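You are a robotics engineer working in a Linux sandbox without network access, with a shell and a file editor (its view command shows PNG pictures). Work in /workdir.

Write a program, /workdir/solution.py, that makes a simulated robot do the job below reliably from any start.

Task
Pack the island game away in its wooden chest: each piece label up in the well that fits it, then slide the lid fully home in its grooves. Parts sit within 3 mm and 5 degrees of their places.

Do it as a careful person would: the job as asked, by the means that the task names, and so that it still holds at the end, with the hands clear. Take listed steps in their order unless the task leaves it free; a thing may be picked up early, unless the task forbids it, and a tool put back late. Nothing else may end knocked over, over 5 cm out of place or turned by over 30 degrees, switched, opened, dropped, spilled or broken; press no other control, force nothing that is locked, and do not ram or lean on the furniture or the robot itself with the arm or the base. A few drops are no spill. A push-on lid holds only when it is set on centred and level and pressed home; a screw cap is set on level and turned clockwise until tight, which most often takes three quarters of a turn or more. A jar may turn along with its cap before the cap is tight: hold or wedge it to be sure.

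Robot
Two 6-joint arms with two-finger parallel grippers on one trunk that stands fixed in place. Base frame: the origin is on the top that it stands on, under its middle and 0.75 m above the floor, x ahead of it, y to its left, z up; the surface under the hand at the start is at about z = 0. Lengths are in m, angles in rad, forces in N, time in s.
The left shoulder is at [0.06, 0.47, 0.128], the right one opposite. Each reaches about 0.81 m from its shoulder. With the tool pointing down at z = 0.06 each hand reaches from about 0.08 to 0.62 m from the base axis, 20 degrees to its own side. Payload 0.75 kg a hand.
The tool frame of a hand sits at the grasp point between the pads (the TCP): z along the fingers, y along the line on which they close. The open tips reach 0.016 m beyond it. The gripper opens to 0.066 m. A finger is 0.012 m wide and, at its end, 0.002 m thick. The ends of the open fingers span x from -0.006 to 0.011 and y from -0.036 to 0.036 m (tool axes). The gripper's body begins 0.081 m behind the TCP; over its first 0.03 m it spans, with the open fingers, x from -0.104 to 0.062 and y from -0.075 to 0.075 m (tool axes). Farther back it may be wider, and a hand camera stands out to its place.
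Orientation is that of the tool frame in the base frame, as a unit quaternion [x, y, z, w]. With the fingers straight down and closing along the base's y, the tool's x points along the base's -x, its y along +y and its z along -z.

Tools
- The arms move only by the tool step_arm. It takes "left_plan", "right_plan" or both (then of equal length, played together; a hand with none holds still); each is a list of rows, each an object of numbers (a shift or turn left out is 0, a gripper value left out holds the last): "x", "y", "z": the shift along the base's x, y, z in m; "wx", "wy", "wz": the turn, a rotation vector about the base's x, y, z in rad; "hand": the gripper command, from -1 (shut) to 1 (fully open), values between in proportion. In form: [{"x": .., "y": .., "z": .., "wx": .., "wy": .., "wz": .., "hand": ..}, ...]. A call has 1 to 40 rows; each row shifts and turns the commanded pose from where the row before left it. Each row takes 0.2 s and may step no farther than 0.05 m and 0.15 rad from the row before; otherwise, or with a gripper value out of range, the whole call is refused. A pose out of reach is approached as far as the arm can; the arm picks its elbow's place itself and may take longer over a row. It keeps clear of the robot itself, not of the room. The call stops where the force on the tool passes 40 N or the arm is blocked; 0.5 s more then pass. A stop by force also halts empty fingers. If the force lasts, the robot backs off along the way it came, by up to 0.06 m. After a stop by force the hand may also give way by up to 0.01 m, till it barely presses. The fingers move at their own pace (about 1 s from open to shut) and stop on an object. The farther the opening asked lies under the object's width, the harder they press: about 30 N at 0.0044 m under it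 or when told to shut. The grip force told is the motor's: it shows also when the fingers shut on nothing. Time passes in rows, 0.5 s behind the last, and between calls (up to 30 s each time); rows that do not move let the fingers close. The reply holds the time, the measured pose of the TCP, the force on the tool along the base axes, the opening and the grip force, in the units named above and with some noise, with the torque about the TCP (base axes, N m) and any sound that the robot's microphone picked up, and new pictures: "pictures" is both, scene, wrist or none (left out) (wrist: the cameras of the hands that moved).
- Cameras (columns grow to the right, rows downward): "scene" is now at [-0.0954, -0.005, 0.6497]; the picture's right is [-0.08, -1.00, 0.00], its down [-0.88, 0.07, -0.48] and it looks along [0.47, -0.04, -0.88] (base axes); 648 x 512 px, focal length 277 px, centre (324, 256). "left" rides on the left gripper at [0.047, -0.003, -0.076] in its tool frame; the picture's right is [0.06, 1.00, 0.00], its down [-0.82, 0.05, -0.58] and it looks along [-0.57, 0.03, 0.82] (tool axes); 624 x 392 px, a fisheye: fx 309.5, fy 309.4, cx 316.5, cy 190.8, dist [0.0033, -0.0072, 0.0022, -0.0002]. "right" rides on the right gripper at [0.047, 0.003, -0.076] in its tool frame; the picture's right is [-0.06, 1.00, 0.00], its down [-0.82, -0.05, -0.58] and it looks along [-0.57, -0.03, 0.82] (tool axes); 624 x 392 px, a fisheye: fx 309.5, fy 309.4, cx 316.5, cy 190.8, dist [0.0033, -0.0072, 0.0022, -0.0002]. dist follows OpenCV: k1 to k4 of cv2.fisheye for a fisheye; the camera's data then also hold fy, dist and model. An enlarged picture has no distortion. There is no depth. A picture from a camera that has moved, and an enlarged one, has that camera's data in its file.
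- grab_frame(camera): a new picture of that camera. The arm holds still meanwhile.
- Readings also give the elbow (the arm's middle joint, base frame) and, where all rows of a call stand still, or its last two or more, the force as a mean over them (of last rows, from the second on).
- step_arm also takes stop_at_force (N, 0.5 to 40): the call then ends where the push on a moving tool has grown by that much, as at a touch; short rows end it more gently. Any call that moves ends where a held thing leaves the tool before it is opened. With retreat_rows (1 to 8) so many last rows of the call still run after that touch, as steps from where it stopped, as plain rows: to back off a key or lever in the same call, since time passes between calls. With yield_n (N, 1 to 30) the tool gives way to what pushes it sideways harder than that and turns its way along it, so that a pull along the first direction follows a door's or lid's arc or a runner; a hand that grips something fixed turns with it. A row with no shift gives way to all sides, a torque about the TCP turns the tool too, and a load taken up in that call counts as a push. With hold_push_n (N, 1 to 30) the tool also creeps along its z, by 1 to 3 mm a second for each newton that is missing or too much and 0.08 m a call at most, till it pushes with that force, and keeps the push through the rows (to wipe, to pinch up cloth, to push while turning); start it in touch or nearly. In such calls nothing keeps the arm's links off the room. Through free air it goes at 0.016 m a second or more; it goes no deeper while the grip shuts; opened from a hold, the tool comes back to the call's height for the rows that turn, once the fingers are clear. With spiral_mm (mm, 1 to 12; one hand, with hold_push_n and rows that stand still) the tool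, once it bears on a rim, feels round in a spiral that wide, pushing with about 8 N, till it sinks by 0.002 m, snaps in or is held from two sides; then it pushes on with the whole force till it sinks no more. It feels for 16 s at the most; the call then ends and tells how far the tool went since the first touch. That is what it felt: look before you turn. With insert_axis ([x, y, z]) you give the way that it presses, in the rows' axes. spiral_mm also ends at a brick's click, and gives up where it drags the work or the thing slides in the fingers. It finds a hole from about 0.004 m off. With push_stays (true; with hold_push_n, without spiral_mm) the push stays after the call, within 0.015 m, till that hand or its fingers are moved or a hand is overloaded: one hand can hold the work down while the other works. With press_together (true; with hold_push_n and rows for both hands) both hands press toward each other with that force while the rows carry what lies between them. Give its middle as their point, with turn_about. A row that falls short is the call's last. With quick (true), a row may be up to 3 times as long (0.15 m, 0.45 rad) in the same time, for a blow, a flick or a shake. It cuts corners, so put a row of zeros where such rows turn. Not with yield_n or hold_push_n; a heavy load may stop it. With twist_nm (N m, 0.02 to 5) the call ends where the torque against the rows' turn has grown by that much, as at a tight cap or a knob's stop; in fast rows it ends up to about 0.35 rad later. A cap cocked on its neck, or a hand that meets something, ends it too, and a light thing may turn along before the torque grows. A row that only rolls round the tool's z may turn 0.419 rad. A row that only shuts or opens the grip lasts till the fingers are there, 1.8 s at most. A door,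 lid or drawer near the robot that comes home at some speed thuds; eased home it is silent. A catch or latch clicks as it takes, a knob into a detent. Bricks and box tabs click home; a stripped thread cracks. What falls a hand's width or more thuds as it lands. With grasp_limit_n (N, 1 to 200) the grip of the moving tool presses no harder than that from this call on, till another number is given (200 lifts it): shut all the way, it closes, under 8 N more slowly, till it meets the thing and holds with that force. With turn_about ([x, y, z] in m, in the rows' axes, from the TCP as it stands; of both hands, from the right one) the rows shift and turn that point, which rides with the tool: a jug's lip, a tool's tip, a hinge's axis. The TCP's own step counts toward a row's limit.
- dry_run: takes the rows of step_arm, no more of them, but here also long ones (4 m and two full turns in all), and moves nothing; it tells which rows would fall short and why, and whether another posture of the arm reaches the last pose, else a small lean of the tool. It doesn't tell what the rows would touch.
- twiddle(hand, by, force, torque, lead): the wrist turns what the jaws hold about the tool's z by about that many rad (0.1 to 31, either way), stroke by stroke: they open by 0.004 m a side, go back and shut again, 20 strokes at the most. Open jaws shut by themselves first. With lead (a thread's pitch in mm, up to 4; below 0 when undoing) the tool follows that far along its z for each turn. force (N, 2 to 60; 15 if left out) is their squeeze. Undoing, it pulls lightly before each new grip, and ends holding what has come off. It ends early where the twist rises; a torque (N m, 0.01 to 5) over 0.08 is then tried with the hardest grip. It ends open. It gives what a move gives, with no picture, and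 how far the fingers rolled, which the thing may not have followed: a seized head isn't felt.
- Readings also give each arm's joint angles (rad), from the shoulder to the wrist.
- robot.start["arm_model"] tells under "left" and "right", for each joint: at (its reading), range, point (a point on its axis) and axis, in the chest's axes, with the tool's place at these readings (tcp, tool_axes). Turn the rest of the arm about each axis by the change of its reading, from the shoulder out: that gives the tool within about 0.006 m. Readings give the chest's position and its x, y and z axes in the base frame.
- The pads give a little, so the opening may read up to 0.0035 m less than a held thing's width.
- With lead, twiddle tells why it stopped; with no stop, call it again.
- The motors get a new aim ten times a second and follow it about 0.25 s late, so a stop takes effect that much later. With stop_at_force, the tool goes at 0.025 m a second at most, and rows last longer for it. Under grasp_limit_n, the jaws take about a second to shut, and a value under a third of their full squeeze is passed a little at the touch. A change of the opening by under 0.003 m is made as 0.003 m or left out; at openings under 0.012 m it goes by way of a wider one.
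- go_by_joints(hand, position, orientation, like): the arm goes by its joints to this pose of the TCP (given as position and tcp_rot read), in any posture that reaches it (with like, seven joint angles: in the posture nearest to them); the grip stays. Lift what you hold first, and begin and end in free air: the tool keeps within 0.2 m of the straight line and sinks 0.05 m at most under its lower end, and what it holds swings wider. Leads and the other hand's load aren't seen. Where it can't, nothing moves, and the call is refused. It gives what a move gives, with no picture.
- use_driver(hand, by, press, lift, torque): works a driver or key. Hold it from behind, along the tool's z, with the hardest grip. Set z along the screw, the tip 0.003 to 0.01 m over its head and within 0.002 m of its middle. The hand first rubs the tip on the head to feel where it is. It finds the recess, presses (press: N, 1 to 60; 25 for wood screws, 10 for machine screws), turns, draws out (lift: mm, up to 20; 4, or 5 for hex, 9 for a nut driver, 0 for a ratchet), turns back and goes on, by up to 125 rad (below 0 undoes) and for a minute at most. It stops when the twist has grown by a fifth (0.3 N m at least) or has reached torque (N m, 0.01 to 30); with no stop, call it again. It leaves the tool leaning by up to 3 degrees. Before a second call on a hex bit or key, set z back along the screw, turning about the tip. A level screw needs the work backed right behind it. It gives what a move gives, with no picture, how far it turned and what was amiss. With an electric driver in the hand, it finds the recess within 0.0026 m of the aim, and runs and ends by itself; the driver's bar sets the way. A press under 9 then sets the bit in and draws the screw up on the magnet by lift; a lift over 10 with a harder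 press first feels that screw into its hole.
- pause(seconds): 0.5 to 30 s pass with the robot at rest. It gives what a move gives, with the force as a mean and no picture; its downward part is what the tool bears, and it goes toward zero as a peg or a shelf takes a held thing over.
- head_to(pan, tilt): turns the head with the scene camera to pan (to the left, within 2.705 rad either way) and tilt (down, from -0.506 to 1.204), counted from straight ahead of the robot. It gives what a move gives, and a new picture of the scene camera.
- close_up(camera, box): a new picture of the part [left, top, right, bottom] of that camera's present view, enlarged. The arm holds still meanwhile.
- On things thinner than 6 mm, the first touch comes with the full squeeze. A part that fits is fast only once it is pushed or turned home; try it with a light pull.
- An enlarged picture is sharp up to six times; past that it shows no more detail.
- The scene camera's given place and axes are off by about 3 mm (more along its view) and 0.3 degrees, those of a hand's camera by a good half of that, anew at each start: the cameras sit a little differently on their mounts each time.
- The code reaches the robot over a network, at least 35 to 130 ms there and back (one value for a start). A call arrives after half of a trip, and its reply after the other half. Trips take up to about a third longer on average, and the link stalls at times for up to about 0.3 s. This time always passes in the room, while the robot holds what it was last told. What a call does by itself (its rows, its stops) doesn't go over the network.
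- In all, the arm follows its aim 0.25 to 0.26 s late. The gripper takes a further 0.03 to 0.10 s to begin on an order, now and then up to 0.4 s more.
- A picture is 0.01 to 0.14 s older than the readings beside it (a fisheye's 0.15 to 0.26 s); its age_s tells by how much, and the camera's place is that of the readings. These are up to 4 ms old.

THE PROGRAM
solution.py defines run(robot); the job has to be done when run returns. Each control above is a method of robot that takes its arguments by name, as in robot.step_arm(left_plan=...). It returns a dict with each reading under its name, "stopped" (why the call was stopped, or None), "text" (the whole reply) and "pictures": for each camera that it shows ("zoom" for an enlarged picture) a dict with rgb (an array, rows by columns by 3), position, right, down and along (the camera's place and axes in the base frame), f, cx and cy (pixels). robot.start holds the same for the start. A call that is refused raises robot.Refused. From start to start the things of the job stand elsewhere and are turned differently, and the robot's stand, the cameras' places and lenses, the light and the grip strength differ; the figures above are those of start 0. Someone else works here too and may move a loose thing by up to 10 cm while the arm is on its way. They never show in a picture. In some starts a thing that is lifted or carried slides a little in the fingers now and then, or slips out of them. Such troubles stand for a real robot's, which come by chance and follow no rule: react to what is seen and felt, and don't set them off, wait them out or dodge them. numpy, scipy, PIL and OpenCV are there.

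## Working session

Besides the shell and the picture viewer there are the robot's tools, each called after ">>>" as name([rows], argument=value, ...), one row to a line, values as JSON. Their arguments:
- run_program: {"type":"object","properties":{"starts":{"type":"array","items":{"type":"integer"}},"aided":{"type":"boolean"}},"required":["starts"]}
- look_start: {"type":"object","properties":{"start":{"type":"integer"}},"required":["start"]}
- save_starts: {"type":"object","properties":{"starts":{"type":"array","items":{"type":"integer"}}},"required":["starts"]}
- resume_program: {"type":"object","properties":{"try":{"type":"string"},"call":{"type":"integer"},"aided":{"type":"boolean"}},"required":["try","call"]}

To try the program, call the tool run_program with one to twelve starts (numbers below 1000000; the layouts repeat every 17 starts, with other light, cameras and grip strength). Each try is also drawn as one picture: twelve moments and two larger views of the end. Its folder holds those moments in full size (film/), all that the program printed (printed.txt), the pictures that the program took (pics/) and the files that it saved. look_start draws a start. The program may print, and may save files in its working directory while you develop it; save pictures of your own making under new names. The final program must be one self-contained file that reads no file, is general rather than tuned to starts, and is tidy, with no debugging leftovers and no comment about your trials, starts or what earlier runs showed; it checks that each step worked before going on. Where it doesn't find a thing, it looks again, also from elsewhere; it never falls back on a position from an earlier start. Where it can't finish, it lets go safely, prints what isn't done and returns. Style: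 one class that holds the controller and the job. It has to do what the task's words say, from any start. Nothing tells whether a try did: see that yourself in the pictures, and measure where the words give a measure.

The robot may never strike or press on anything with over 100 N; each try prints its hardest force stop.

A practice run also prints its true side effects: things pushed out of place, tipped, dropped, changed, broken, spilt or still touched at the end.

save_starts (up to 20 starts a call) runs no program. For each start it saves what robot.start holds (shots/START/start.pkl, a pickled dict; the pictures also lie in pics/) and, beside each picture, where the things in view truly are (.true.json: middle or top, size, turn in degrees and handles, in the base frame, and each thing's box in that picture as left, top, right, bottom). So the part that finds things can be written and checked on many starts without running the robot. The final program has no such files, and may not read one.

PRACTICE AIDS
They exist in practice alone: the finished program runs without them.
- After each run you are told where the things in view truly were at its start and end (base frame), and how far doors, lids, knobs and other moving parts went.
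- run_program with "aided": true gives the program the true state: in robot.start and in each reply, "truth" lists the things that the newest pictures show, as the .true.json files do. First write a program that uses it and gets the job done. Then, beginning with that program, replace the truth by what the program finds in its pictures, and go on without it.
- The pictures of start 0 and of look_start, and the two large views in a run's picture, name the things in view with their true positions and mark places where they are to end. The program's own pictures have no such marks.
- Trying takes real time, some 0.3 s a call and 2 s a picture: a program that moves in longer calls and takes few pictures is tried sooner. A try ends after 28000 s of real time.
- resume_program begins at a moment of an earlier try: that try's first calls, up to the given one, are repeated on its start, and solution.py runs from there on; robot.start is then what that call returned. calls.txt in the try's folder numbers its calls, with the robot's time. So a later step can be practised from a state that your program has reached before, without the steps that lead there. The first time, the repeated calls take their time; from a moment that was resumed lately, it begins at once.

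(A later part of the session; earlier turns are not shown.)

```bash
cd /workdir && cat src/p3_vision.py src/p4_arm.py
```

```text
# ---------------------------------------------------------------- seeing

TABLE = (-0.1, -0.62), (0.72, 0.62)  # corners of the part that is searched


def colour_maps(rgb):
    """How well each pixel agrees with each of COLOURS, from 0 to 1."""
    smooth = cv2.GaussianBlur(rgb, (0, 0), 0.8) + 8
    u, v = np.log(smooth[..., 0] / smooth[..., 1]), np.log(smooth[..., 1] / smooth[..., 2])
    hue, depth = np.arctan2(v, u) / DEG, np.hypot(u, v)

    def near(middle, width, full):
        return np.exp(-(((hue - middle + 180) % 360 - 180) / width) ** 4) * np.minimum(depth / full, 1) ** 2

    white = 2 * smooth.min(2) / 255
    yellow = np.clip((v - 1.5 * u) / 0.6, 0, 1) * near(80, 25, 0.1)
    return np.stack([white, near(-135, 30, 0.45), near(-165, 35, 0.4), near(170, 28, 0.5), near(118, 25, 0.5),
                     near(8, 16, 0.7), near(30, 19, 0.4), yellow, near(60, 20, 0.3),
                     np.exp(-(depth / 0.28) ** 4)]).astype(np.float32)


def make_view(picture):
    rgb = picture["rgb"].astype(np.float32)
    axes = Rotation.from_matrix(np.array([picture["right"], picture["down"], picture["along"]]).T)
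    return Record(lens=picture, rgb=rgb, maps=colour_maps(rgb), clear=np.ones(rgb.shape[:2], np.uint8),
                  pose=pose(axes.as_matrix(), picture["position"]))


def project(view, points):
    """Pixels of points given in the camera's frame."""
    lens, x, y, z = view.lens, points[..., 0], points[..., 1], points[..., 2]
    if lens.get("model") == "fisheye":
        r = np.hypot(x, y) + 1e-9
        t = np.arctan2(r, z)
        scale = t * np.polyval([*lens["dist"][::-1], 1], t * t) / r
    else:
        scale = 1 / np.maximum(z, 1e-3)
    return np.stack([lens["cx"] - 0.5 + lens["f"] * scale * x,
                     lens["cy"] - 0.5 + lens.get("fy", lens["f"]) * scale * y], -1)


def pixel_index(view, uv):
    """Nearest row and column, and whether they show the room."""
    height, width = view.clear.shape
    column = np.clip(uv[..., 0] + 0.5, 0, width - 1).astype(int)
    row = np.clip(uv[..., 1] + 0.5, 0, height - 1).astype(int)
    inside = (column > 2) & (column < width - 3) & (row > 2) & (row < height - 3)
    return row, column, inside & (view.clear[row, column] > 0)


def hidden(eye, points, blocks):
    """Which points have one of the convex blocks (bounding planes) between them and the eye."""
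    result = np.zeros(len(points), bool)
    for planes in blocks:
        start = planes[:, :3] @ eye + planes[:, 3] + 0.3 * MM
        slope = (points - eye) @ planes[:, :3].T + 1e-12
        t = -start / slope
        result |= np.where(slope < 0, t, 0).max(1).clip(0) < np.where(slope > 0, t, 1).min(1).clip(None, 1)
    return result


def showing(shape, eyes, rows=slice(None)):
    """For each eye (in the shape's frame), which edge samples make a line in the picture."""
    points, face, beyond = shape.points[rows], shape.face[rows], shape.beyond[rows]
    front = eyes @ face.T > (points * face).sum(1)
    other = eyes @ beyond.T - (points * beyond).sum(1)
    wide = other > 0.2 * np.linalg.norm(eyes, axis=1)[:, None]
    return front & ((other < 0) | (wide & shape.crease[rows]))


def trace(view, points, along):
    """Pixels of edge samples (camera frame) and the picture directions toward their faces."""
    uv = project(view, points)
    tangent = unit(project(view, points + along * 0.1 * MM) - uv)
    return uv, tangent[:, ::-1] * (1, -1)


def contrast(view, shape, poses, spread, rows):
    """Mean colour step across the shape's edges, for a stack of poses in the camera's frame."""
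    R, p = poses[:, :3, :3], poses[:, :3, 3]
    k, i = np.nonzero(showing(shape, -np.einsum("kji,kj->ki", R, p), rows))
    i = rows[i]
    points = np.einsum("kij,kj->ki", R[k], shape.points[i]) + p[k]
    uv, inward = trace(view, points, np.einsum("kij,kj->ki", R[k], shape.along[i]))
    inward *= np.maximum(spread * view.lens["f"] / np.linalg.norm(points, axis=1), 1)[:, None]
    row_in, column_in, seen_in = pixel_index(view, uv + inward)
    row_out, column_out, seen_out = pixel_index(view, uv - inward)
    seen = seen_in & seen_out
    step = view.maps[shape.colours[i], row_in, column_in] - view.maps[shape.colours[i], row_out, column_out]
    total = np.bincount(k, np.clip(step, -0.7, 0.7) * seen, len(poses))
    return total / (np.bincount(k, 0.8 * seen + 0.2, len(poses)) + 1)


def thinned(rows, count):
    return np.random.default_rng(0).permutation(rows)[:count]


def search(view, shape, guess, covariance, blocks):
    """Pose of best contrast among those that the covariance allows around a guess."""
    rng = np.random.default_rng(0)
    rows = np.arange(len(shape.points))
    rows = thinned(rows[~hidden(inverse(guess)[:3, 3], shape.points, blocks)], 400)
    root = np.linalg.cholesky(covariance)
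    best = np.zeros((1, 6))
    for count, width, spread in ((1200, 1.2, 5), (500, 0.5, 4), (400, 0.3, 3), (300, 0.15, 2), (300, 0.08, 1.5)):
        trial = np.r_[best, best[rng.integers(len(best), size=count)] + width * rng.normal(size=(count, 6))]
        score = contrast(view, shape, guess @ twist(trial @ root.T), spread * MM, rows)
        best = trial[np.argsort(0.001 * (trial ** 2).sum(1) - score)[:count // 50]]
    return guess @ twist(root @ best[0])


def find_edges(view, uv, inward, colours, shiny, reach):
    """Offset (pixels, inward) of the likeliest colour edge at each sample, and whether it is a clear one."""
    offsets = np.arange(-reach - 2, reach + 2.01, 0.5)
    line = uv[:, None] + inward[:, None] * offsets[:, None]
    aside = (inward[:, ::-1] * (1, -1))[:, None]
    profile = sum(cv2.remap(view.rgb, (line + k * aside).astype(np.float32), None, cv2.INTER_CUBIC,
                            borderMode=cv2.BORDER_REPLICATE) for k in (-1, 0, 1)) / 3
    slope = np.linalg.norm(profile[:, 2:] - profile[:, :-2], axis=2)
    before, here, after = slope[:, 2:-4], slope[:, 3:-3], slope[:, 4:-2]
    row, column, _ = pixel_index(view, line)
    agreement = view.maps[colours[:, None], row, column]
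    step = np.maximum(agreement[:, 8:] - agreement[:, :-8], np.where(shiny, 0.1, -1)[:, None])
    offsets = offsets[4:-4]
    score = ((here > before) & (here >= after)) * np.sqrt(here) * (0.2 + np.clip(step / 0.15, 0, 1))
    score *= np.exp(-(offsets / reach) ** 2)
    best = np.arange(len(uv)), score.argmax(1)
    a, b, c = before[best], here[best], after[best]
    peak = offsets[best[1]] + 0.25 * (a - c) / np.minimum(a - 2 * b + c, -1e-6)
    return np.where(score[best] > 0, peak, 0), (score[best] > 0) & (b > 5) & (step[best] > 0.04)


def refine(view, shape, T, within, guess, covariance, blocks):
    """Fits the shape's edges from pose T on, held loosely to the guess; None if too little shows.

    Light bleeds over edges, so all edges of one colour may lie a fraction of a pixel in or out.
    """
    prior = block_diag(np.linalg.inv(covariance), np.eye(len(COLOURS)) / 0.4 ** 2)
    nudges = twist(np.eye(6) * 1e-5)
    first = np.clip(within * view.lens["f"] / np.linalg.norm(apply(T, shape.middle)), 3, 14)
    for reach in np.round(np.r_[first, np.geomspace(first, 2, 4), 2]):
        eye = inverse(T)[:3, 3]
        facing = np.flatnonzero(showing(shape, eye[None])[0])
        rows = facing[~hidden(eye, shape.points[facing], blocks)]
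        uv, inward = trace(view, apply(T, shape.points[rows]), shape.along[rows] @ T[:3, :3].T)
        seen = pixel_index(view, uv)[2]
        rows, uv, inward = rows[seen], uv[seen], inward[seen]
        if len(rows) < 12:
            return None
        offset, clear = find_edges(view, uv, inward, shape.colours[rows], shape.shiny[rows], reach)
        slopes = [((project(view, apply(T @ nudge, shape.points[rows])) - uv) * inward).sum(1) / 1e-5
                  for nudge in nudges]
        J = np.c_[np.transpose(slopes), np.eye(len(COLOURS))[shape.colours[rows]]]
        step = np.zeros(J.shape[1])
        away = np.r_[untwist(inverse(guess) @ T), step[6:]]
        for scale in (reach / 2, reach / 4, reach / 4):
            weight = clear / (1 + ((offset - J @ step) / scale) ** 2) ** 2 / 0.3 ** 2 / max(1, len(rows) / 40)
            normal = J.T @ (J * weight[:, None]) + prior
            step = np.linalg.solve(normal, J.T @ (weight * offset) - prior @ away)
        T = T @ twist(step[:6])
    information = normal[:6, :6] - prior[:6, :6] - normal[:6, 6:] @ np.linalg.solve(normal[6:, 6:], normal[6:, :6])
    good = clear & (abs(offset - J @ step) < 0.8)
    label = rows[shape.label[rows]]
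    return Record(pose=T, information=information, support=good.sum() / (len(rows) + 5), rows=rows, good=good,
                  share=len(rows) / len(facing),
                  contrast=contrast(view, shape, T[None], 1.5 * MM, rows)[0],
                  blank=len(label) > 15 and contrast(view, shape, T[None], 1.5 * MM, label)[0] < 0.15)


def best_fit(view, shape, guess, covariance, blocks):
    """The best of three fits: close to the guess, which has a head start, near it, and by a wider search."""
    starts = (guess, 0.7, 0.06), (guess, 3, 0), (search(view, shape, guess, covariance, blocks), 3, 0)
    fits = [(refine(view, shape, T, reach * MM, guess, covariance, blocks), bonus) for T, reach, bonus in starts]
    return max(fits, key=lambda pair: pair[0].support + pair[1] if pair[0] else 0)[0]


def lasting_error(T):
    """Covariance of what a fit at pose T gets wrong however many edges it sees."""
    sight_line = T[:3, :3].T @ T[:3, 3]
    distance = np.linalg.norm(sight_line)
    return block_diag(np.outer(sight_line, sight_line) * 0.004 ** 2 + np.eye(3) * (0.0007 * distance) ** 2,
                      np.eye(3) * (0.15 + 0.6 * distance) ** 2 * DEG ** 2)


def convincing(fit):
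    return fit is not None and fit.support > (0.4 if fit.contrast > 0.15 else 0.75) and not fit.blank


def colour_share(view, colour, points, radius):
    """Share of a colour in a square round each point (camera frame), and whether the point is in view."""
    row, column, seen = pixel_index(view, project(view, points))
    half = (radius * view.lens["f"] / np.linalg.norm(points, axis=1)).astype(int) + 1
    sums = cv2.integral(view.maps[colour] * view.clear)
    total = sum(a * b * sums[np.clip(row + a * half, 0, len(sums) - 1), np.clip(column + b * half, 0, len(sums[0]) - 1)]
                for a in (-1, 1) for b in (-1, 1))
    return total / (2 * half) ** 2, seen


def blobs(views, cameras, shape, points):
    """The few points round which the pictures agree best on a patch of the shape's colour and size."""
    radius, score = shape.size.mean() / 2, np.zeros(len(points))
    for view, camera in zip(views, cameras):
        near = apply(inverse(camera), points)
        (core, seen), (body, _), (around, _) = (colour_share(view, shape.colour, near, r * radius) for r in (0.7, 1.2, 2))
        score += seen * np.tanh((0.3 * core + 1.5 * body - 1.8 * around) / 0.3)
    found = []
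    for _ in range(5):
        found.append(points[score.argmax()])
        score[np.linalg.norm(points - found[-1], axis=1) < 1.5 * radius] = -np.inf
    return found


def tumbled(views, cameras, shape, middle):
    """The pose, of any turn and with about the given middle, that shows best in all pictures: (score, pose)."""
    rng = np.random.default_rng(0)
    quarters = twist(np.c_[np.zeros((24, 3)), Rotation.create_group("O").as_rotvec()])
    rows = thinned(np.arange(len(shape.points)), 500 if shape.round else 220)
    poses = shift(*middle)[None]
    for count, mm, degrees, spread in ((6000, 9, 25, 5), (3000, 5, 15, 4), (2000, 3, 8, 3), (1500, 1.5, 5, 2),
                                       (1000, 1, 3, 1.5), (600, 0.6, 1.5, 1.5)):
        trials = poses[rng.integers(len(poses), size=count)]
        trials[::2] = trials[::2] @ quarters[rng.integers(24, size=count // 2)]
        poses = np.r_[poses, trials @ twist(rng.normal(size=(count, 6)) * np.repeat([mm * MM, degrees * DEG], 3))]
        score = 0.02 * poses[:, 2, 2]
        for view, camera in zip(views, cameras):
            relative = inverse(camera) @ poses @ shift(*-shape.middle)
            score += contrast(view, shape, relative, spread * MM, rows)
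            score += 0.4 * contrast(view, shape, relative, spread * MM, rows[shape.label[rows]])
        poses = poses[np.argsort(-score)[:count // 60]]
    return score.max(), poses[0] @ shift(*-shape.middle)


def candidates(view, camera, shape, level):
    """The likeliest places on the table for a shape that stands upright at some level, as (score, pose)."""
    extent = shape.size.max()
    step = np.clip(extent / 14, 4 * MM, 14 * MM)
    places = lattice(*TABLE, step)
    middles = apply(inverse(camera), at_height(places, level + shape.middle[2]))
    share, seen = colour_share(view, shape.colour, middles, 0.6 * extent)
    places = places[seen & (share > 0.05)]
    yaws = np.arange(0, 1e-6 if shape.round else 2 * np.pi / min(len(shape.turns), 2), min(3.2 * step / extent, 15 * DEG))
    poses = np.tile([shift(0, 0, level) @ turn(2, yaw) for yaw in yaws], (len(places), 1, 1, 1))
    poses[..., :2, 3] += places[:, None]
    poses = poses.reshape(-1, 4, 4)
    rows = np.arange(len(shape.points))
    rows = thinned(rows, 300 if shape.round else 130)
    score = np.concatenate([contrast(view, shape, inverse(camera) @ poses[k:k + 4000], 0.7 * step, rows)
                            for k in range(0, len(poses), 4000)] + [[]])
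    found = []
    while len(found) < 3 and score.max(initial=0) > 0.05:
        best = poses[score.argmax()]
        found.append((score.max(), best))
        alike = np.einsum("kij,ij->k", poses[:, :3, :3], best[:3, :3]) > 2.5
        score[alike & (np.linalg.norm(poses[:, :2, 3] - best[:2, 3], axis=1) < 3 * step)] = 0
    return found


# ---------------------------------------------------------------- the arms

SHOULDERS = {"left": np.array([0.06, 0.47, 0.128]), "right": np.array([0.06, -0.47, 0.128])}
UPPER_ARM, FOREARM, HAND = np.array([0.05955, 0, 0.3]), 0.3, 0.1998
STRAIGHT = np.arctan2(UPPER_ARM[0], UPPER_ARM[2])
PLAY = np.array([3, 15, 8, 3, 4, 4]) * 1e-3  # how far friction keeps each joint behind its command
PAST_MAST = 1.35  # an arm swung in no farther than this clears the camera's mast at any reach
DOWN = turn(1, np.pi)
HAND_CAMERA = shift(0.047, 0, -0.076)
FULL_GAP, FINGER_TIP = 0.066, 0.016

# Cross-sections of a finger in mm: z, x from, x to, y from, y to (y counts from the pad).
FINGER = [(16, -2, 9, 0, 2), (-20, -11, 16, 3, 17), (-44, -19, 24, 5, 26), (-56, -23, 34, 6, 28),
          (-81, -23, 34, 6, 28)]
# Blocks of the gripper's body in mm: x from, x to, y from, y to, z from, z to.
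BODY = [(-35, 35, -75, 75, -100, -81), (35, 65, -15, 15, -100, -72), (-120, -35, -27, 27, -160, -100),
        (-35, 35, -40, 40, -220, -100)]
# The table, the camera's mast and the arms' bases.
FIXTURES = [solid(rectangle(3000, 3000), -100, 0), solid(rectangle(150, 60) - (45, 0), 0, 700),
            solid(circle(115), 0, 30)]
FIXTURES += [solid(circle(diameter) + shoulder[:2] / MM, 0, height)
             for shoulder in SHOULDERS.values() for diameter, height in ((200, 20), (150, 170))]


def links(side, q):
    """Poses of the shoulder, the elbow, the wrist and the tool."""
    shoulder = shift(*SHOULDERS[side]) @ turn(2, q[0]) @ turn(1, q[1])
    elbow = shoulder @ shift(*UPPER_ARM) @ turn(1, q[2])
    wrist = elbow @ shift(0, 0, FOREARM) @ turn(2, q[3]) @ turn(1, q[4]) @ turn(2, q[5])
    return shoulder, elbow, wrist, wrist @ shift(0, 0, HAND)


def tool_pose(side, q):
    return links(side, q)[-1]


def solve_joints(side, T):
    """Joint angles, elbow up, for a tool pose or a stack of them; out of reach the arm is straight."""
    R = T[..., :3, :3]
    x, y, z = np.moveaxis(T[..., :3, 3] - HAND * R[..., 2] - SHOULDERS[side], -1, 0)
    upper, radius, swing = np.linalg.norm(UPPER_ARM), np.hypot(x, y), np.arctan2(y, x)
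    bend = np.arccos(np.clip((radius ** 2 + z ** 2 - upper ** 2 - FOREARM ** 2) / (2 * upper * FOREARM), -1, 1))
    rise = np.arctan2(radius, z) - np.arctan2(FOREARM * np.sin(bend), upper + FOREARM * np.cos(bend))
    pitch = rise + bend
    ahead = np.stack([np.cos(swing) * np.sin(pitch), np.sin(swing) * np.sin(pitch), np.cos(pitch)], -1)
    across = np.stack([-np.sin(swing), np.cos(swing), 0 * swing], -1)
    M = np.stack([np.cross(across, ahead), across, ahead], -2) @ R
    sign = np.where(M[..., 0, 2] < 0, -1, 1)
    return np.stack([swing, rise - STRAIGHT, bend + STRAIGHT,
                     np.arctan2(sign * M[..., 1, 2], sign * M[..., 0, 2]),
                     sign * np.arccos(np.clip(M[..., 2, 2], -1, 1)),
                     np.arctan2(sign * M[..., 2, 1], -sign * M[..., 2, 0])], -1)


def strain(q):
    """Cost of a posture: it grows toward the joints' limits and is infinite beyond them."""
    swing, rise, bend, roll, pitch, spin = np.moveaxis(q, -1, 0)
    bend = bend - STRAIGHT
    allowed = ((bend > 0.35) & (bend < 2.75) & (abs(swing) < 2.4) & (rise > -1.2) & (rise < 1.17)
               & (abs(roll) < 1.3) & (pitch > 0.2) & (pitch < 2.1) & (abs(spin) < 2.8))
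    cost = 4 * np.maximum(0.7 - bend, 0) ** 2 + 0.05 * spin ** 2 + 2 * np.maximum(abs(spin) - 2.3, 0) ** 2
    return np.where(allowed, cost + 4 * np.maximum(0.5 - pitch, 0) ** 2, np.inf)


def swing(a, b):
    """Joint angles that ease from one posture to another; none if the two are the same."""
    n = int(max(abs(b - a) / (0.07, 0.08, 0.12, 0.2, 0.2, 0.2))) + 3
    return [a + (b - a) * t * t * (3 - 2 * t) for t in np.linspace(0, 1, n + 1) if any(a != b)]


def finger_parts(gap):
    """Points along the edges of the convex parts of both fingers, in the tool frame."""
    rings = [np.array([(x, y, z) for x in (x0, (x0 + x1) / 2, x1) for y in (y0, y1)]) * MM + (0, gap / 2, 0)
             for z, x0, x1, y0, y1 in FINGER]
    parts = [np.linspace(a, b, 12).reshape(-1, 3) for a, b in zip(rings, rings[1:])]
    return parts + [part * (1, -1, 1) for part in parts]


BODY_PARTS = [lattice(block[::2], block[1::2], 25) * MM for block in BODY]
HAND_CORNERS = np.vstack([lattice(block[::2], block[1::2], 1000) for block in BODY + [(-2, 9, -36, 36, 16, 16)]]) * MM


@functools.lru_cache(maxsize=256)
def hand_points(gap):
    return np.vstack(finger_parts(gap) + BODY_PARTS)


def backed_off(T, corners):
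    """Tool pose drawn back from a grip, steeply but not across the fingers, till their tips have left the corners."""
    way = unit(UP - T[:3, 1] * T[2, 1])
    tips = apply(T, [(x * MM, 0, FINGER_TIP) for x in FINGER[0][1:3]])
    return shift(*way * ((corners @ way).max() - (tips @ way).min() + 6 * MM)) @ T


def moved_planes(T, planes):
    normals = planes[:, :3] @ T[:3, :3].T
    return np.c_[normals, planes[:, 3] - normals @ T[:3, 3]]


def distances(points, blocks):
    """About how far each point is from the nearest of the convex blocks; below zero it is in it."""
    return np.min([(planes[:, :3] @ points.T + planes[:, 3:]).max(0) for planes in blocks], axis=0)


def clearance(points, blocks):
    return distances(points, blocks).min()


def best_gap(T, opening, corners, blocks):
    """How far to open the fingers for a grip at tool pose T, and the room that the hand then has on its way in."""
    way = T, backed_off(T, corners)
    for spare, enough in ((16, 3), (10, 2), (6, -np.inf)):
        gap = min(opening + spare * MM, FULL_GAP)
        room = clearance(np.vstack([apply(S, hand_points(gap)) for S in way]), blocks)
        if room > enough * MM:
            return gap, room


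def mask_out(view, parts, margin):
    """Marks convex parts (points in the camera's frame) as standing in front of the room."""
    for points in parts:
        points = points[points[:, 2] > 5 * MM]
        if len(points) > 2:
            hull = cv2.convexHull(np.clip(project(view, points), -4000, 4000).astype(np.int32))
            cv2.fillConvexPoly(view.clear, hull, 0)
            cv2.polylines(view.clear, [hull], True, 0, 2 * margin + 1)
```

```bash
cd /workdir && sed -n 1,480p src/p5_packer.py
```

```text
# ---------------------------------------------------------------- the job

CARRY_HEIGHT = 0.082  # of the lowest point of the hand and its load
LOAD_TIP = [(0, 0, 0.045)]  # about how far a piece stands out from the hand
OVERSHOOT = shift(0, 0, 0.012)  # a swing ends from above, which leaves the joints' play on one side
RUN_UP, THREADED = 0.045, 0.018  # the lid's nose before the mouth, and surely in the grooves
GRIP_FORCE = 12  # the boxes and the cup give in a harder grip
TOUCH_LIMIT = 16  # a push on the empty hand, in N, at which it gives up its approach
PAD_GIVE = 1.1 * MM
WIDEST = FULL_GAP - 8 * MM
LEANS = np.array([0, 10, 20, 30, 40, 50, -10, -20, -30, -40, -50]) * DEG
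ASKEW = np.array([0, 15, -15, 30, -30]) * DEG
STOPOVER, QUARTER_TURN = 5, 20  # costs of putting a piece down on the way, and of having to turn it up yet
# Levels at which a thing's underside is looked for, each give or take some height and tilt (mm, mm, degrees).
STANCES = {"chest": [(0, 0.3, 0.1)], "piece": [(2.5, 2.5, 0.1)],
           "lid": [(6, 4, 2), (25, 10, 8), (42, 10, 8), (60, 10, 4)]}
ROW_KEYS = ("x", "y", "z", "wx", "wy", "wz")


def grips(shape, T):
    """Ways to hold a piece that rests at pose T: cost, tool pose in its frame, its width and the opening needed.

    For cramped places there are costly ones that are shallow, off the middle or askew to the faces.
    """
    k = np.argmax(abs(T[2, :3]))
    up = np.eye(3)[k] * np.sign(T[2, k])
    if shape.round and k == 2:
        axes = [S[:3, 1] for S in shape.turns]
    elif shape.round:
        up = unit(T[2, :3] * (1, 1, 0))
        axes = [np.cross(up, UP), np.cross(UP, up), UP, -UP]
    else:
        axes = [sign * np.eye(3)[j] for j in range(3) if j != k for sign in (1, -1)]
    result = []
    for axis in axes:
        along = np.cross(up, axis)
        length, width, height = np.linalg.norm(np.array([along, axis, up]) * shape.size, axis=1)
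        barrel = shape.round and abs(along[2]) > 0.5
        asides = (0,) if shape.round and not barrel else (0, 1, -1)
        lean, shallow, aside, askew = np.array(list(itertools.product(LEANS, (0, 1), asides, ASKEW))).T
        sink = (height / 2 - 4 * MM if barrel else 5 * MM) + 4.8 * MM * abs(lean)
        reach, none = (8 - 5 * shallow) * MM, 0 * lean
        overhang, slant = (sink + reach) * np.sin(askew), width / 2 * abs(np.tan(askew))
        poses = (pose(np.c_[along, axis, -up], shape.middle + up * height / 2)
                 @ twist(np.c_[aside * min(length / 5, 0.01), none, sink, none, -lean, none])
                 @ twist(np.c_[none, -overhang / 2, reach + slant * (not barrel), askew, none, none])
                 @ shift(-4 * MM, 0, -FINGER_TIP))
        openings = width / np.cos(askew) + abs(overhang)
        costs = (3.6 * lean ** 2 + (lean < 0) + 10 * width + 6 * shallow + 5 * abs(aside) + 35 * abs(askew)
                 + 8 * (openings > WIDEST))
        result += [Record(cost=cost, grip=grip, width=width, opening=opening)
                   for cost, grip, opening in zip(costs, poses, openings) if opening < FULL_GAP - 3 * MM]
    return result


def next_rest(shape, grip):
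    """How best to put a piece down with this grip, as (quarter turns still to make, its direction that is up)."""
    walls = circle(2, 24 if shape.round else 4)
    ups = np.r_[[UP, -UP], at_height(walls, 0)]
    too_wide = np.linalg.norm(walls[:, ::-1] * shape.size[:2], axis=1) > WIDEST
    room = (apply(grip, HAND_CORNERS) @ ups.T).min(0) - (shape.corners @ ups.T).min(0)
    askew = abs(ups @ grip[:3, 1])
    possible = (askew < 0.6) & (ups @ grip[:3, 2] < -0.55) & (room > 2 * MM)
    turns = np.where(possible, np.r_[0, 2 * shape.label.any(), 1 + too_wide], np.inf)
    best = np.argmin(turns + askew)
    return turns[best], ups[best]


class Packer:
    """Keeps one estimate of the things, the arms' offsets and the cameras' mounts, and works from it.

    A step that goes wrong raises RuntimeError; the job then regroups and plans afresh.
    """

    def __init__(self, robot):
        self.robot = robot
        self.state, self.covariance = np.zeros(0), np.zeros((0, 0))
        self.head_slot = self.new_slot(doubt(np.eye(4), 3, 4, 0.3, 0.3))
        self.arms = [self.new_arm(side) for side in SHOULDERS]
        self.chest = self.new_thing("chest", chest_shape())
        self.lid = self.new_thing("lid", lid_shape())
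        self.pieces = [self.new_thing(name, piece_shape(name)) for name in PIECES]
        self.things = [self.chest, self.lid] + self.pieces
        self.overview, self.closed, self.chance = None, False, np.random.default_rng(0)
        self.read(robot.start)

    def new_slot(self, covariance):
        self.state = np.r_[self.state, np.zeros(6)]
        self.covariance = block_diag(self.covariance, covariance)
        return slice(len(self.state) - 6, len(self.state))

    def new_thing(self, name, shape):
        return Record(name=name, shape=shape, slot=self.new_slot(np.zeros((6, 6))), base=None, last=None,
                      arm=None, seated=False, tries=0)

    def new_arm(self, side):
        """The joints' offsets turn the hand by degrees but shift its tip by millimetres only."""
        q = solve_joints(side, shift(0.33, SHOULDERS[side][1] / 4, 0.1) @ DOWN)
        tip = np.stack([tool_pose(side, q + e * 1e-5)[:3, 3] - tool_pose(side, q)[:3, 3] for e in np.eye(6)], 1)
        tip /= 1e-5 * 7 * MM
        offsets = np.linalg.inv(np.diag((np.array([1.5, 2, 3, 4, 4, 3]) * DEG) ** -2) + tip.T @ tip)
        return Record(side=side, slot=self.new_slot(offsets), mount=self.new_slot(doubt(np.eye(4), 1.7, 1.7, 0.2, 0.2)),
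                      joints=None, gap=FULL_GAP, force=None, lag=np.zeros(6), load=None, span=None, troubles=0,
                      calibrated=False, parked=False)

    # ------------------------------------------------------------ what is where

    def read(self, reply):
        for arm in self.arms:
            rotation = Rotation.from_quat(reply[arm.side + "_tcp_rot"]).as_matrix()
            joints = solve_joints(arm.side, pose(rotation, reply[arm.side + "_position"]))
            if arm.joints is not None:
                drift = 0.004 * np.linalg.norm(joints - arm.joints) + 1e-4
                self.covariance[arm.slot, arm.slot] += np.eye(6) * drift ** 2
            arm.joints, arm.gap = joints, reply[arm.side + "_finger_gap"]
            arm.force = np.array(reply[arm.side + "_wrist_force"])

    def tool(self, arm, x=None):
        return tool_pose(arm.side, arm.joints + (self.state if x is None else x)[arm.slot])

    def where(self, thing, x=None):
        x = self.state if x is None else x
        T = thing.base @ twist(x[thing.slot])
        if thing.arm:
            return self.tool(thing.arm, x) @ T
        return self.where(self.chest, x) @ T if thing.seated else T

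    def camera(self, view, x=None):
        x = self.state if x is None else x
        if view.arm:
            side, mount = view.arm.side, HAND_CAMERA @ twist(x[view.arm.mount]) @ inverse(HAND_CAMERA)
            on_tool = inverse(tool_pose(side, view.joints)) @ view.pose
            return tool_pose(side, view.joints + x[view.arm.slot]) @ mount @ on_tool
        eye = shift(*view.pose[:3, 3])
        return eye @ twist(x[self.head_slot]) @ inverse(eye) @ view.pose

    def put(self, thing, T, covariance, arm=None, seated=False):
        """Starts the estimate of a thing afresh at pose T (None: unknown): loose, in a hand or in its well."""
        if thing.arm:
            thing.arm.load = None
        thing.arm, thing.seated = arm, seated
        if arm:
            arm.load = thing
        thing.base = inverse(self.tool(arm) if arm else self.where(self.chest)) @ T if arm or seated else T
        self.state[thing.slot] = 0
        self.covariance[thing.slot], self.covariance[:, thing.slot] = 0, 0
        self.covariance[thing.slot, thing.slot] = covariance

    def known(self, thing):
        return thing.base is not None and (self.chest.base is not None or not thing.seated)

    def middle(self, thing):
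        return apply(self.where(thing), thing.shape.middle)

    def lose(self, thing):
        """Forgets where a thing is, and notes where to look for it first."""
        if self.known(thing):
            thing.last = self.where(thing)
        self.put(thing, None, 0)

    def blocks(self, *leave_out, fixtures=True):
        """Bounding planes of everything known, but for the things to leave out."""
        result = [s.planes for s in FIXTURES] if fixtures else []
        for thing in self.things:
            if self.known(thing) and not any(thing is other for other in leave_out):
                result += [moved_planes(self.where(thing), s.planes) for s in thing.shape.solids]
        return result

    # ------------------------------------------------------------ looking

    def view(self, picture, arm=None):
        """Prepares a picture and masks the robot in it."""
        view = make_view(picture)
        view.arm, view.joints = arm, arm and arm.joints
        to_camera = inverse(self.camera(view))
        for other in self.arms:
            if other is arm:
                mask_out(view, [apply(to_camera @ self.tool(arm), p) for p in finger_parts(arm.gap)], 4)
            elif not other.parked:
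                frames = links(other.side, other.joints + self.state[other.slot])
                parts = [apply(frames[-1], p) for p in finger_parts(other.gap) + BODY_PARTS]
                girth = lattice([-0.04] * 3, [0.04] * 3, 1)
                parts += [np.r_[a[:3, 3] + girth, b[:3, 3] + girth] for a, b in zip(frames[:2], frames[1:3])]
                mask_out(view, [apply(to_camera, p) for p in parts], 3)
        return view

    def relative(self, view, thing, x):
        return inverse(self.camera(view, x)) @ self.where(thing, x)

    def sensitivity(self, view, thing, x):
        back = inverse(self.relative(view, thing, x))
        return np.stack([untwist(back @ self.relative(view, thing, x + 1e-5 * e)) for e in np.eye(len(x))], 1) / 1e-5

    def match(self, view, thing, slack):
        """Best fit of a thing near its expected place, allowing it the slack of having moved."""
        guess, H = self.relative(view, thing, self.state), self.sensitivity(view, thing, self.state)
        expected = H @ self.covariance @ H.T + np.eye(6) * 1e-10
        back = inverse(self.where(thing))
        blocks = thing.shape.shades + [moved_planes(back, b) for b in self.blocks(thing, fixtures=False)]
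        shape = thing.shape
        if thing.arm and thing is not self.lid:
            share = np.clip(1 - (thing.arm.gap + PAD_GIVE) / thing.arm.span, 0, 0.15)
            shape = squeezed(shape, self.grip_on(thing)[:3, 1], share)
        fit = best_fit(view, shape, guess, expected + slack, blocks)
        if fit:
            away = untwist(inverse(guess) @ fit.pose)
            trust = np.linalg.inv(np.eye(6) + fit.information @ lasting_error(fit.pose))
            fit.pull, fit.information = trust @ np.linalg.solve(expected + slack, away), trust @ fit.information
            g = fit.pull + fit.information @ away
            tight, loose = (g @ np.linalg.solve(fit.information + np.linalg.inv(c), g) for c in (expected, expected + slack))
            fit.surprise = loose - tight
        return fit

    def sight(self, view, thing, slack=None):
        """Updates the estimate from a picture of a thing; False if the thing isn't seen there."""
        if slack is None:
            T = self.where(thing)
            slack = doubt(T, 2, 3, 3, 3, self.tool(thing.arm)[:3, 3]) if thing.arm else doubt(T, 6, 0.1, 0.1, 4)
        fit = self.match(view, thing, slack)
        if not convincing(fit):
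            return False
        if fit.surprise > 12:
            self.covariance[thing.slot, thing.slot] += slack
        x, P = self.state, self.covariance
        for _ in range(2):
            H = self.sensitivity(view, thing, x)
            error = untwist(inverse(fit.pose) @ self.relative(view, thing, x))
            gain = P @ H.T @ np.linalg.inv(np.eye(6) + fit.information @ H @ P @ H.T)
            x = self.state + gain @ (fit.pull + fit.information @ (H @ (x - self.state) - error))
        P = P - gain @ fit.information @ H @ P
        self.state, self.covariance = x, (P + P.T) / 2
        return True

    def hunt(self, views, thing):
        """Looks for a loose thing that stands upright anywhere in the pictures; the lid may also lean on something."""
        self.lose(thing)
        shape, others, best, best_merit = thing.shape, self.blocks(), None, 0
        for level, height, tilt in STANCES.get(thing.name, STANCES["piece"]):
            options = [(score, T, view) for view in views
                       for score, T in candidates(view, self.camera(view), shape, level * MM)
                       if clearance(apply(T, shape.middle[None]), others) > 0]
            for _, T, view in sorted(options, key=lambda option: -option[0])[:5]:
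                covariance = doubt(T, max(5, shape.size.max() / 20 / MM), height, tilt, 7)
                self.put(thing, T, covariance)
                fit = self.match(view, thing, 0)
                merit = fit.support * fit.contrast * fit.share ** 2 if convincing(fit) else 0
                if merit > best_merit:
                    best, best_merit = (T, covariance, view), merit
        self.put(thing, None, 0)
        if best:
            self.put(thing, *best[:2])
            self.sight(best[2], thing, 0)
        return bool(best)

    def identify(self, views, piece, low, high, needed):
        """Looks within a region for a piece that may lie any way up; so many pictures have to show it."""
        shape, cameras = piece.shape, [self.camera(view) for view in views]
        self.lose(piece)
        upright = [found for pair in zip(views, cameras) for found in candidates(*pair, shape, 10 * MM)]
        upright = [apply(T, shape.middle) for _, T in sorted(upright, key=lambda found: -found[0])]
        points = np.vstack(upright + [lattice((*low, 0.012), (*high, 0.07), 0.006)])
        room = distances(points, self.blocks())
        possible = ((room > 0.15 * shape.size.min()) & (room < 0.6 * shape.size.max() + 0.01)
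                    & (points[:, :2] >= low).all(1) & (points[:, :2] <= high).all(1))
        seeds = [*points[:len(upright)][possible[:len(upright)]][:2], *blobs(views, cameras, shape, points[possible])]
        _, T = max((tumbled(views, cameras, shape, seed) for seed in seeds), key=lambda found: found[0])
        self.put(piece, T, doubt(T, 4, 5, 4, 4))
        showing_it = [view for view in views if convincing(self.match(view, piece, 0))]
        if len(showing_it) < needed or clearance(self.middle(piece)[None], self.blocks(piece)) < 0:
            self.put(piece, None, 0)
            return False
        for view in showing_it:
            self.sight(view, piece, 0)
        return True

    def zoom(self, points):
        """Enlarged picture from the head of the part of the room round some points."""
        uv = project(self.overview, apply(inverse(self.camera(self.overview)), points))
        size = np.array(self.overview.clear.shape[::-1])
        low, high = np.clip(uv.min(0), 0, size - 20), np.clip(uv.max(0), 20, size)
        box = [int(v) for v in np.r_[low, np.maximum(high, low + 20)]]
        return self.view(self.robot.close_up(camera="scene", box=box)["pictures"]["zoom"])

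    def close_look(self, place, radius):
        return self.zoom(lattice(place - (radius, radius, 0.03), place + (radius, radius, 0.03), 1))

    def tiles(self):
        return [self.close_look(np.array([x, y, 0.03]), 0.23) for x in (0.14, 0.5) for y in (0.36, 0, -0.36)]

    def survey(self, things):
        """Finds upright things from the head, with the arms out of the way."""
        for arm in self.arms:
            self.park(arm)
        for pan, tilt in ((0, 1.0), (0.25, 1.1), (-0.25, 0.9)):
            reply = self.robot.head_to(pan=pan, tilt=tilt)
            self.read(reply)
            self.overview = self.view(reply["pictures"]["scene"])
            self.covariance[self.head_slot, self.head_slot] += doubt(np.eye(4), 0.5, 0.5, 0.1, 0.1)
            tiles = self.tiles()
            for thing in things:
                if not (thing is self.chest and self.hunt([self.overview], thing)):
                    self.hunt(tiles, thing)
            things = [thing for thing in things if not self.known(thing)]
            if not things:
                return

    def look_round(self, place):
        """Pictures of a place: from up to three sides with the nearer hand, and from the head."""
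        arm = min(self.arms, key=lambda arm: np.linalg.norm(place - SHOULDERS[arm.side]))
        self.take_turn(arm)
        x, y, _ = place - SHOULDERS[arm.side]
        views, blocks = [], self.blocks()
        for angle in np.arctan2(y, x) + np.array([-120, 0, 120]) * DEG:
            for lean, back in itertools.product((0, 15, 30, -15), (0.07, 0.04, 0.01)):
                T = shift(*place[:2], 0.03) @ turn(2, angle) @ turn(1, -lean * DEG) @ shift(-back, 0, 0.1) @ DOWN
                T = self.raised(T)
                if self.effort(arm, T) < 0.7 and clearance(apply(T, hand_points(FULL_GAP)), blocks) > 0.02:
                    views.append(self.travel(arm, T, gap=FULL_GAP, look=True))
                    break
        self.park(arm)
        views.append(self.close_look(place, 0.15))
        for view in views:
            self.sight(view, self.chest)
        return views

    def find(self, piece):
        """Looks for a lost piece round the place where it was last, then over the whole table."""
        place = None if piece.last is None else np.r_[apply(piece.last, piece.shape.middle)[:2], 0.03]
        for _ in range(3):
            views = [] if place is None else self.look_round(place)
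            if views and self.identify(views, piece, place[:2] - 0.18, place[:2] + 0.18, min(len(views), 2)):
                if np.linalg.norm(self.middle(piece)[:2] - place[:2]) < 0.05:
                    return
            else:
                self.survey([piece])
                if not self.known(piece) and not self.identify(self.tiles(), piece, *TABLE, 1):
                    piece.last = None
                    raise RuntimeError(f"the {piece.name} is not to be seen")
            place = np.r_[self.middle(piece)[:2], 0.03]
            self.lose(piece)
        raise RuntimeError(f"the {piece.name} is not seen clearly")

    def locate(self, view, thing):
        """Confirms a loose thing's place from a hand's picture; a step can't go on if it has moved far."""
        before = self.middle(thing)
        if not self.sight(view, thing):
            if thing is self.chest:
                self.hunt([view], thing)
            else:
                self.lose(thing)
            raise RuntimeError(f"the {thing.name} is not where it was")
        if np.linalg.norm((self.middle(thing) - before)[:2]) > 20 * MM:
            raise RuntimeError(f"the {thing.name} has moved")

    # ------------------------------------------------------------ moving

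    def send(self, arm, steps, look=False, gap=None, rest=1, **options):
        """Plays shifts and turns of the commanded pose; gives the hand's view if asked to look."""
        rows = []
        for step in steps:
            n = int(max(np.linalg.norm(step[:3]) / 0.048, np.linalg.norm(step[3:]) / 0.145)) + 1
            rows += [dict(zip(ROW_KEYS, (step / n).tolist())) for _ in range(n)]
        rows += [dict(x=0.0) for _ in range(rest + look)]
        if gap is not None:
            rows[0]["hand"] = float(np.clip(2 * gap / FULL_GAP - 1, -1, 1))
        arm.parked = False
        for k in range(0, len(rows), 40):
            pictures = "wrist" if look and k + 40 >= len(rows) else "none"
            reply = self.robot.step_arm(**{arm.side + "_plan": rows[k:k + 40]}, pictures=pictures, **options)
            self.read(reply)
            short = [key for key in reply if key.startswith(arm.side) and "out of reach" in key]
            if reply["stopped"] or short:
                arm.lag = np.zeros(6)
                raise RuntimeError(reply["stopped"] or short[0])
        return self.view(reply["pictures"][arm.side], arm) if look else None

    def follow(self, arm, path, **options):
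        """Goes through joint readings, leading each joint by its play."""
        q, steps = arm.joints, []
        command = tool_pose(arm.side, q + arm.lag)
        for goal in path:
            arm.lag, q = np.clip(arm.lag + 8 * (goal - q), -PLAY, PLAY), goal
            steps.append(difference(tool_pose(arm.side, q + arm.lag), command))
            command = tool_pose(arm.side, q + arm.lag)
        return self.send(arm, steps, **options)

    def joints_for(self, arm, T):
        return solve_joints(arm.side, T) - self.state[arm.slot]

    def line(self, arm, start, end, step):
        d = difference(end, start)
        n = int(max(np.linalg.norm(d[:3]) / step, np.linalg.norm(d[3:]) / (4 * step))) + 1
        between = [pose(twist(d * t)[:3, :3] @ start[:3, :3], start[:3, 3] + d[:3] * t) for t in np.arange(1, n + 1) / n]
        return list(self.joints_for(arm, np.array(between)))

    def go(self, arm, *poses, step=0.015, **options):
        """Moves the tool along straight lines."""
        poses = [self.tool(arm), *poses]
        path = [q for start, end in zip(poses, poses[1:]) for q in self.line(arm, start, end, step)]
        return self.follow(arm, path, **options)

    def nudge(self, arm, move, pivot, **options):
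        """One small shift and turn about a point, added to the command as it stands."""
        lever = self.tool(arm)[:3, 3] - pivot
        return self.send(arm, [np.r_[move[:3] + np.cross(move[3:], lever), move[3:]]], rest=0, **options)

    def load_corners(self, arm):
        return arm.load and apply(inverse(self.grip_on(arm.load)), arm.load.shape.corners)

    def raised(self, T, corners=None):
        """Tool pose or poses lifted so that the hand and a load's corners (tool frame) clear everything."""
        points = HAND_CORNERS if corners is None else np.r_[HAND_CORNERS, corners]
        lowest = (T[..., 2, :3] @ points.T).min(-1) + T[..., 2, 3]
        result = T.copy()
        result[..., 2, 3] += np.maximum(CARRY_HEIGHT - lowest, 0)
        return result

    def travel(self, arm, goal, **options):
        """Rises, then swings over everything and round the mast to a pose above the goal."""
        load = self.load_corners(arm)
        start = self.raised(self.tool(arm), load)
        path = self.line(arm, self.tool(arm), start, 0.02)
        ends = self.joints_for(arm, np.array([start, OVERSHOOT @ self.raised(goal, load)]))
        clear = np.c_[np.clip(ends[:, 0], -PAST_MAST, PAST_MAST), ends[:, 1:]]
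        for q in swing(ends[0], clear[0]) + swing(*clear) + swing(clear[1], ends[1]):
            path.append(self.joints_for(arm, self.raised(tool_pose(arm.side, q + self.state[arm.slot]), load)))
        path.append(self.joints_for(arm, self.raised(goal, load)))
        return self.follow(arm, path, **options)

    def park(self, arm):
        if not arm.parked:
            side = np.sign(SHOULDERS[arm.side][1])
            self.travel(arm, shift(0.27, side * 0.62, 0.2) @ turn(2, side * 35 * DEG) @ DOWN, rest=0)
            arm.parked = True

    def take_turn(self, arm):
        """Clears the other arm away; an arm's first turn begins with a look into the chest."""
        for other in self.arms:
            if other is not arm:
                self.park(other)
        if not arm.calibrated:
            x, y, _ = self.where(self.chest)[:3, 3] - SHOULDERS[arm.side]
            ahead = shift(*SHOULDERS[arm.side][:2], 0.16) @ turn(2, np.arctan2(y, x))
            view = self.travel(arm, ahead @ shift(np.clip(np.hypot(x, y) - 0.03, 0.25, 0.52), 0, 0) @ DOWN,
                               gap=FULL_GAP, look=True)
            self.locate(view, self.chest)
            arm.calibrated = True

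    # ------------------------------------------------------------ planning

    def effort(self, arm, T, corners=None):
        """Strain of reaching tool poses and of rising from them; it grows where the hand nears the arm's base."""
        above = OVERSHOOT @ self.raised(T, corners)
        outline = T[..., :2, :3] @ HAND_CORNERS.T + T[..., :2, 3:] - SHOULDERS[arm.side][:2, None]
        crowding = 150 * np.maximum(0.125 - np.linalg.norm(outline, axis=-2).min(-1), 0)
        return np.maximum(strain(self.joints_for(arm, T)), strain(self.joints_for(arm, above))) + crowding

    def best_seat(self, arm, piece, grip, width):
        """Easiest way into the well with this grip, as (cost, seat in the chest's frame, height of release)."""
        chest, best = self.where(self.chest), (np.inf, None, None)
        if grip[2, 2] > -0.75 or not -0.15 < -grip[2, 0] < 0.45:
            return best
        seats = piece.shape.seat @ np.array(piece.shape.turns)
        efforts = self.effort(arm, chest @ seats @ grip, apply(inverse(grip), piece.shape.corners))
        blocks, hand = self.blocks(piece), hand_points(width + 4 * MM)
        for k in np.argsort(efforts):
            for height in (0, 2, 4, 6, 7):
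                if efforts[k] + 0.15 * height < best[0]:
                    room = clearance(apply(shift(0, 0, height * MM) @ chest @ seats[k] @ grip, hand), blocks)
                    cost = efforts[k] + 0.15 * height + 0.4 * max(2.5 - room / MM, 0)
                    if room > -0.5 * MM and cost < best[0]:
                        best = cost, seats[k], height * MM
        return best

    def seat_cost(self, arm, piece, option, known):
        """Cost of seating the piece with a grip; known keeps it for grips that differ by a turn of the piece."""
        key = (arm.side, *option.grip[2].round(4), round(option.width, 4))
        if key not in known:
            known[key] = self.best_seat(arm, piece, option.grip, option.opening)[0]
        return known[key]
```

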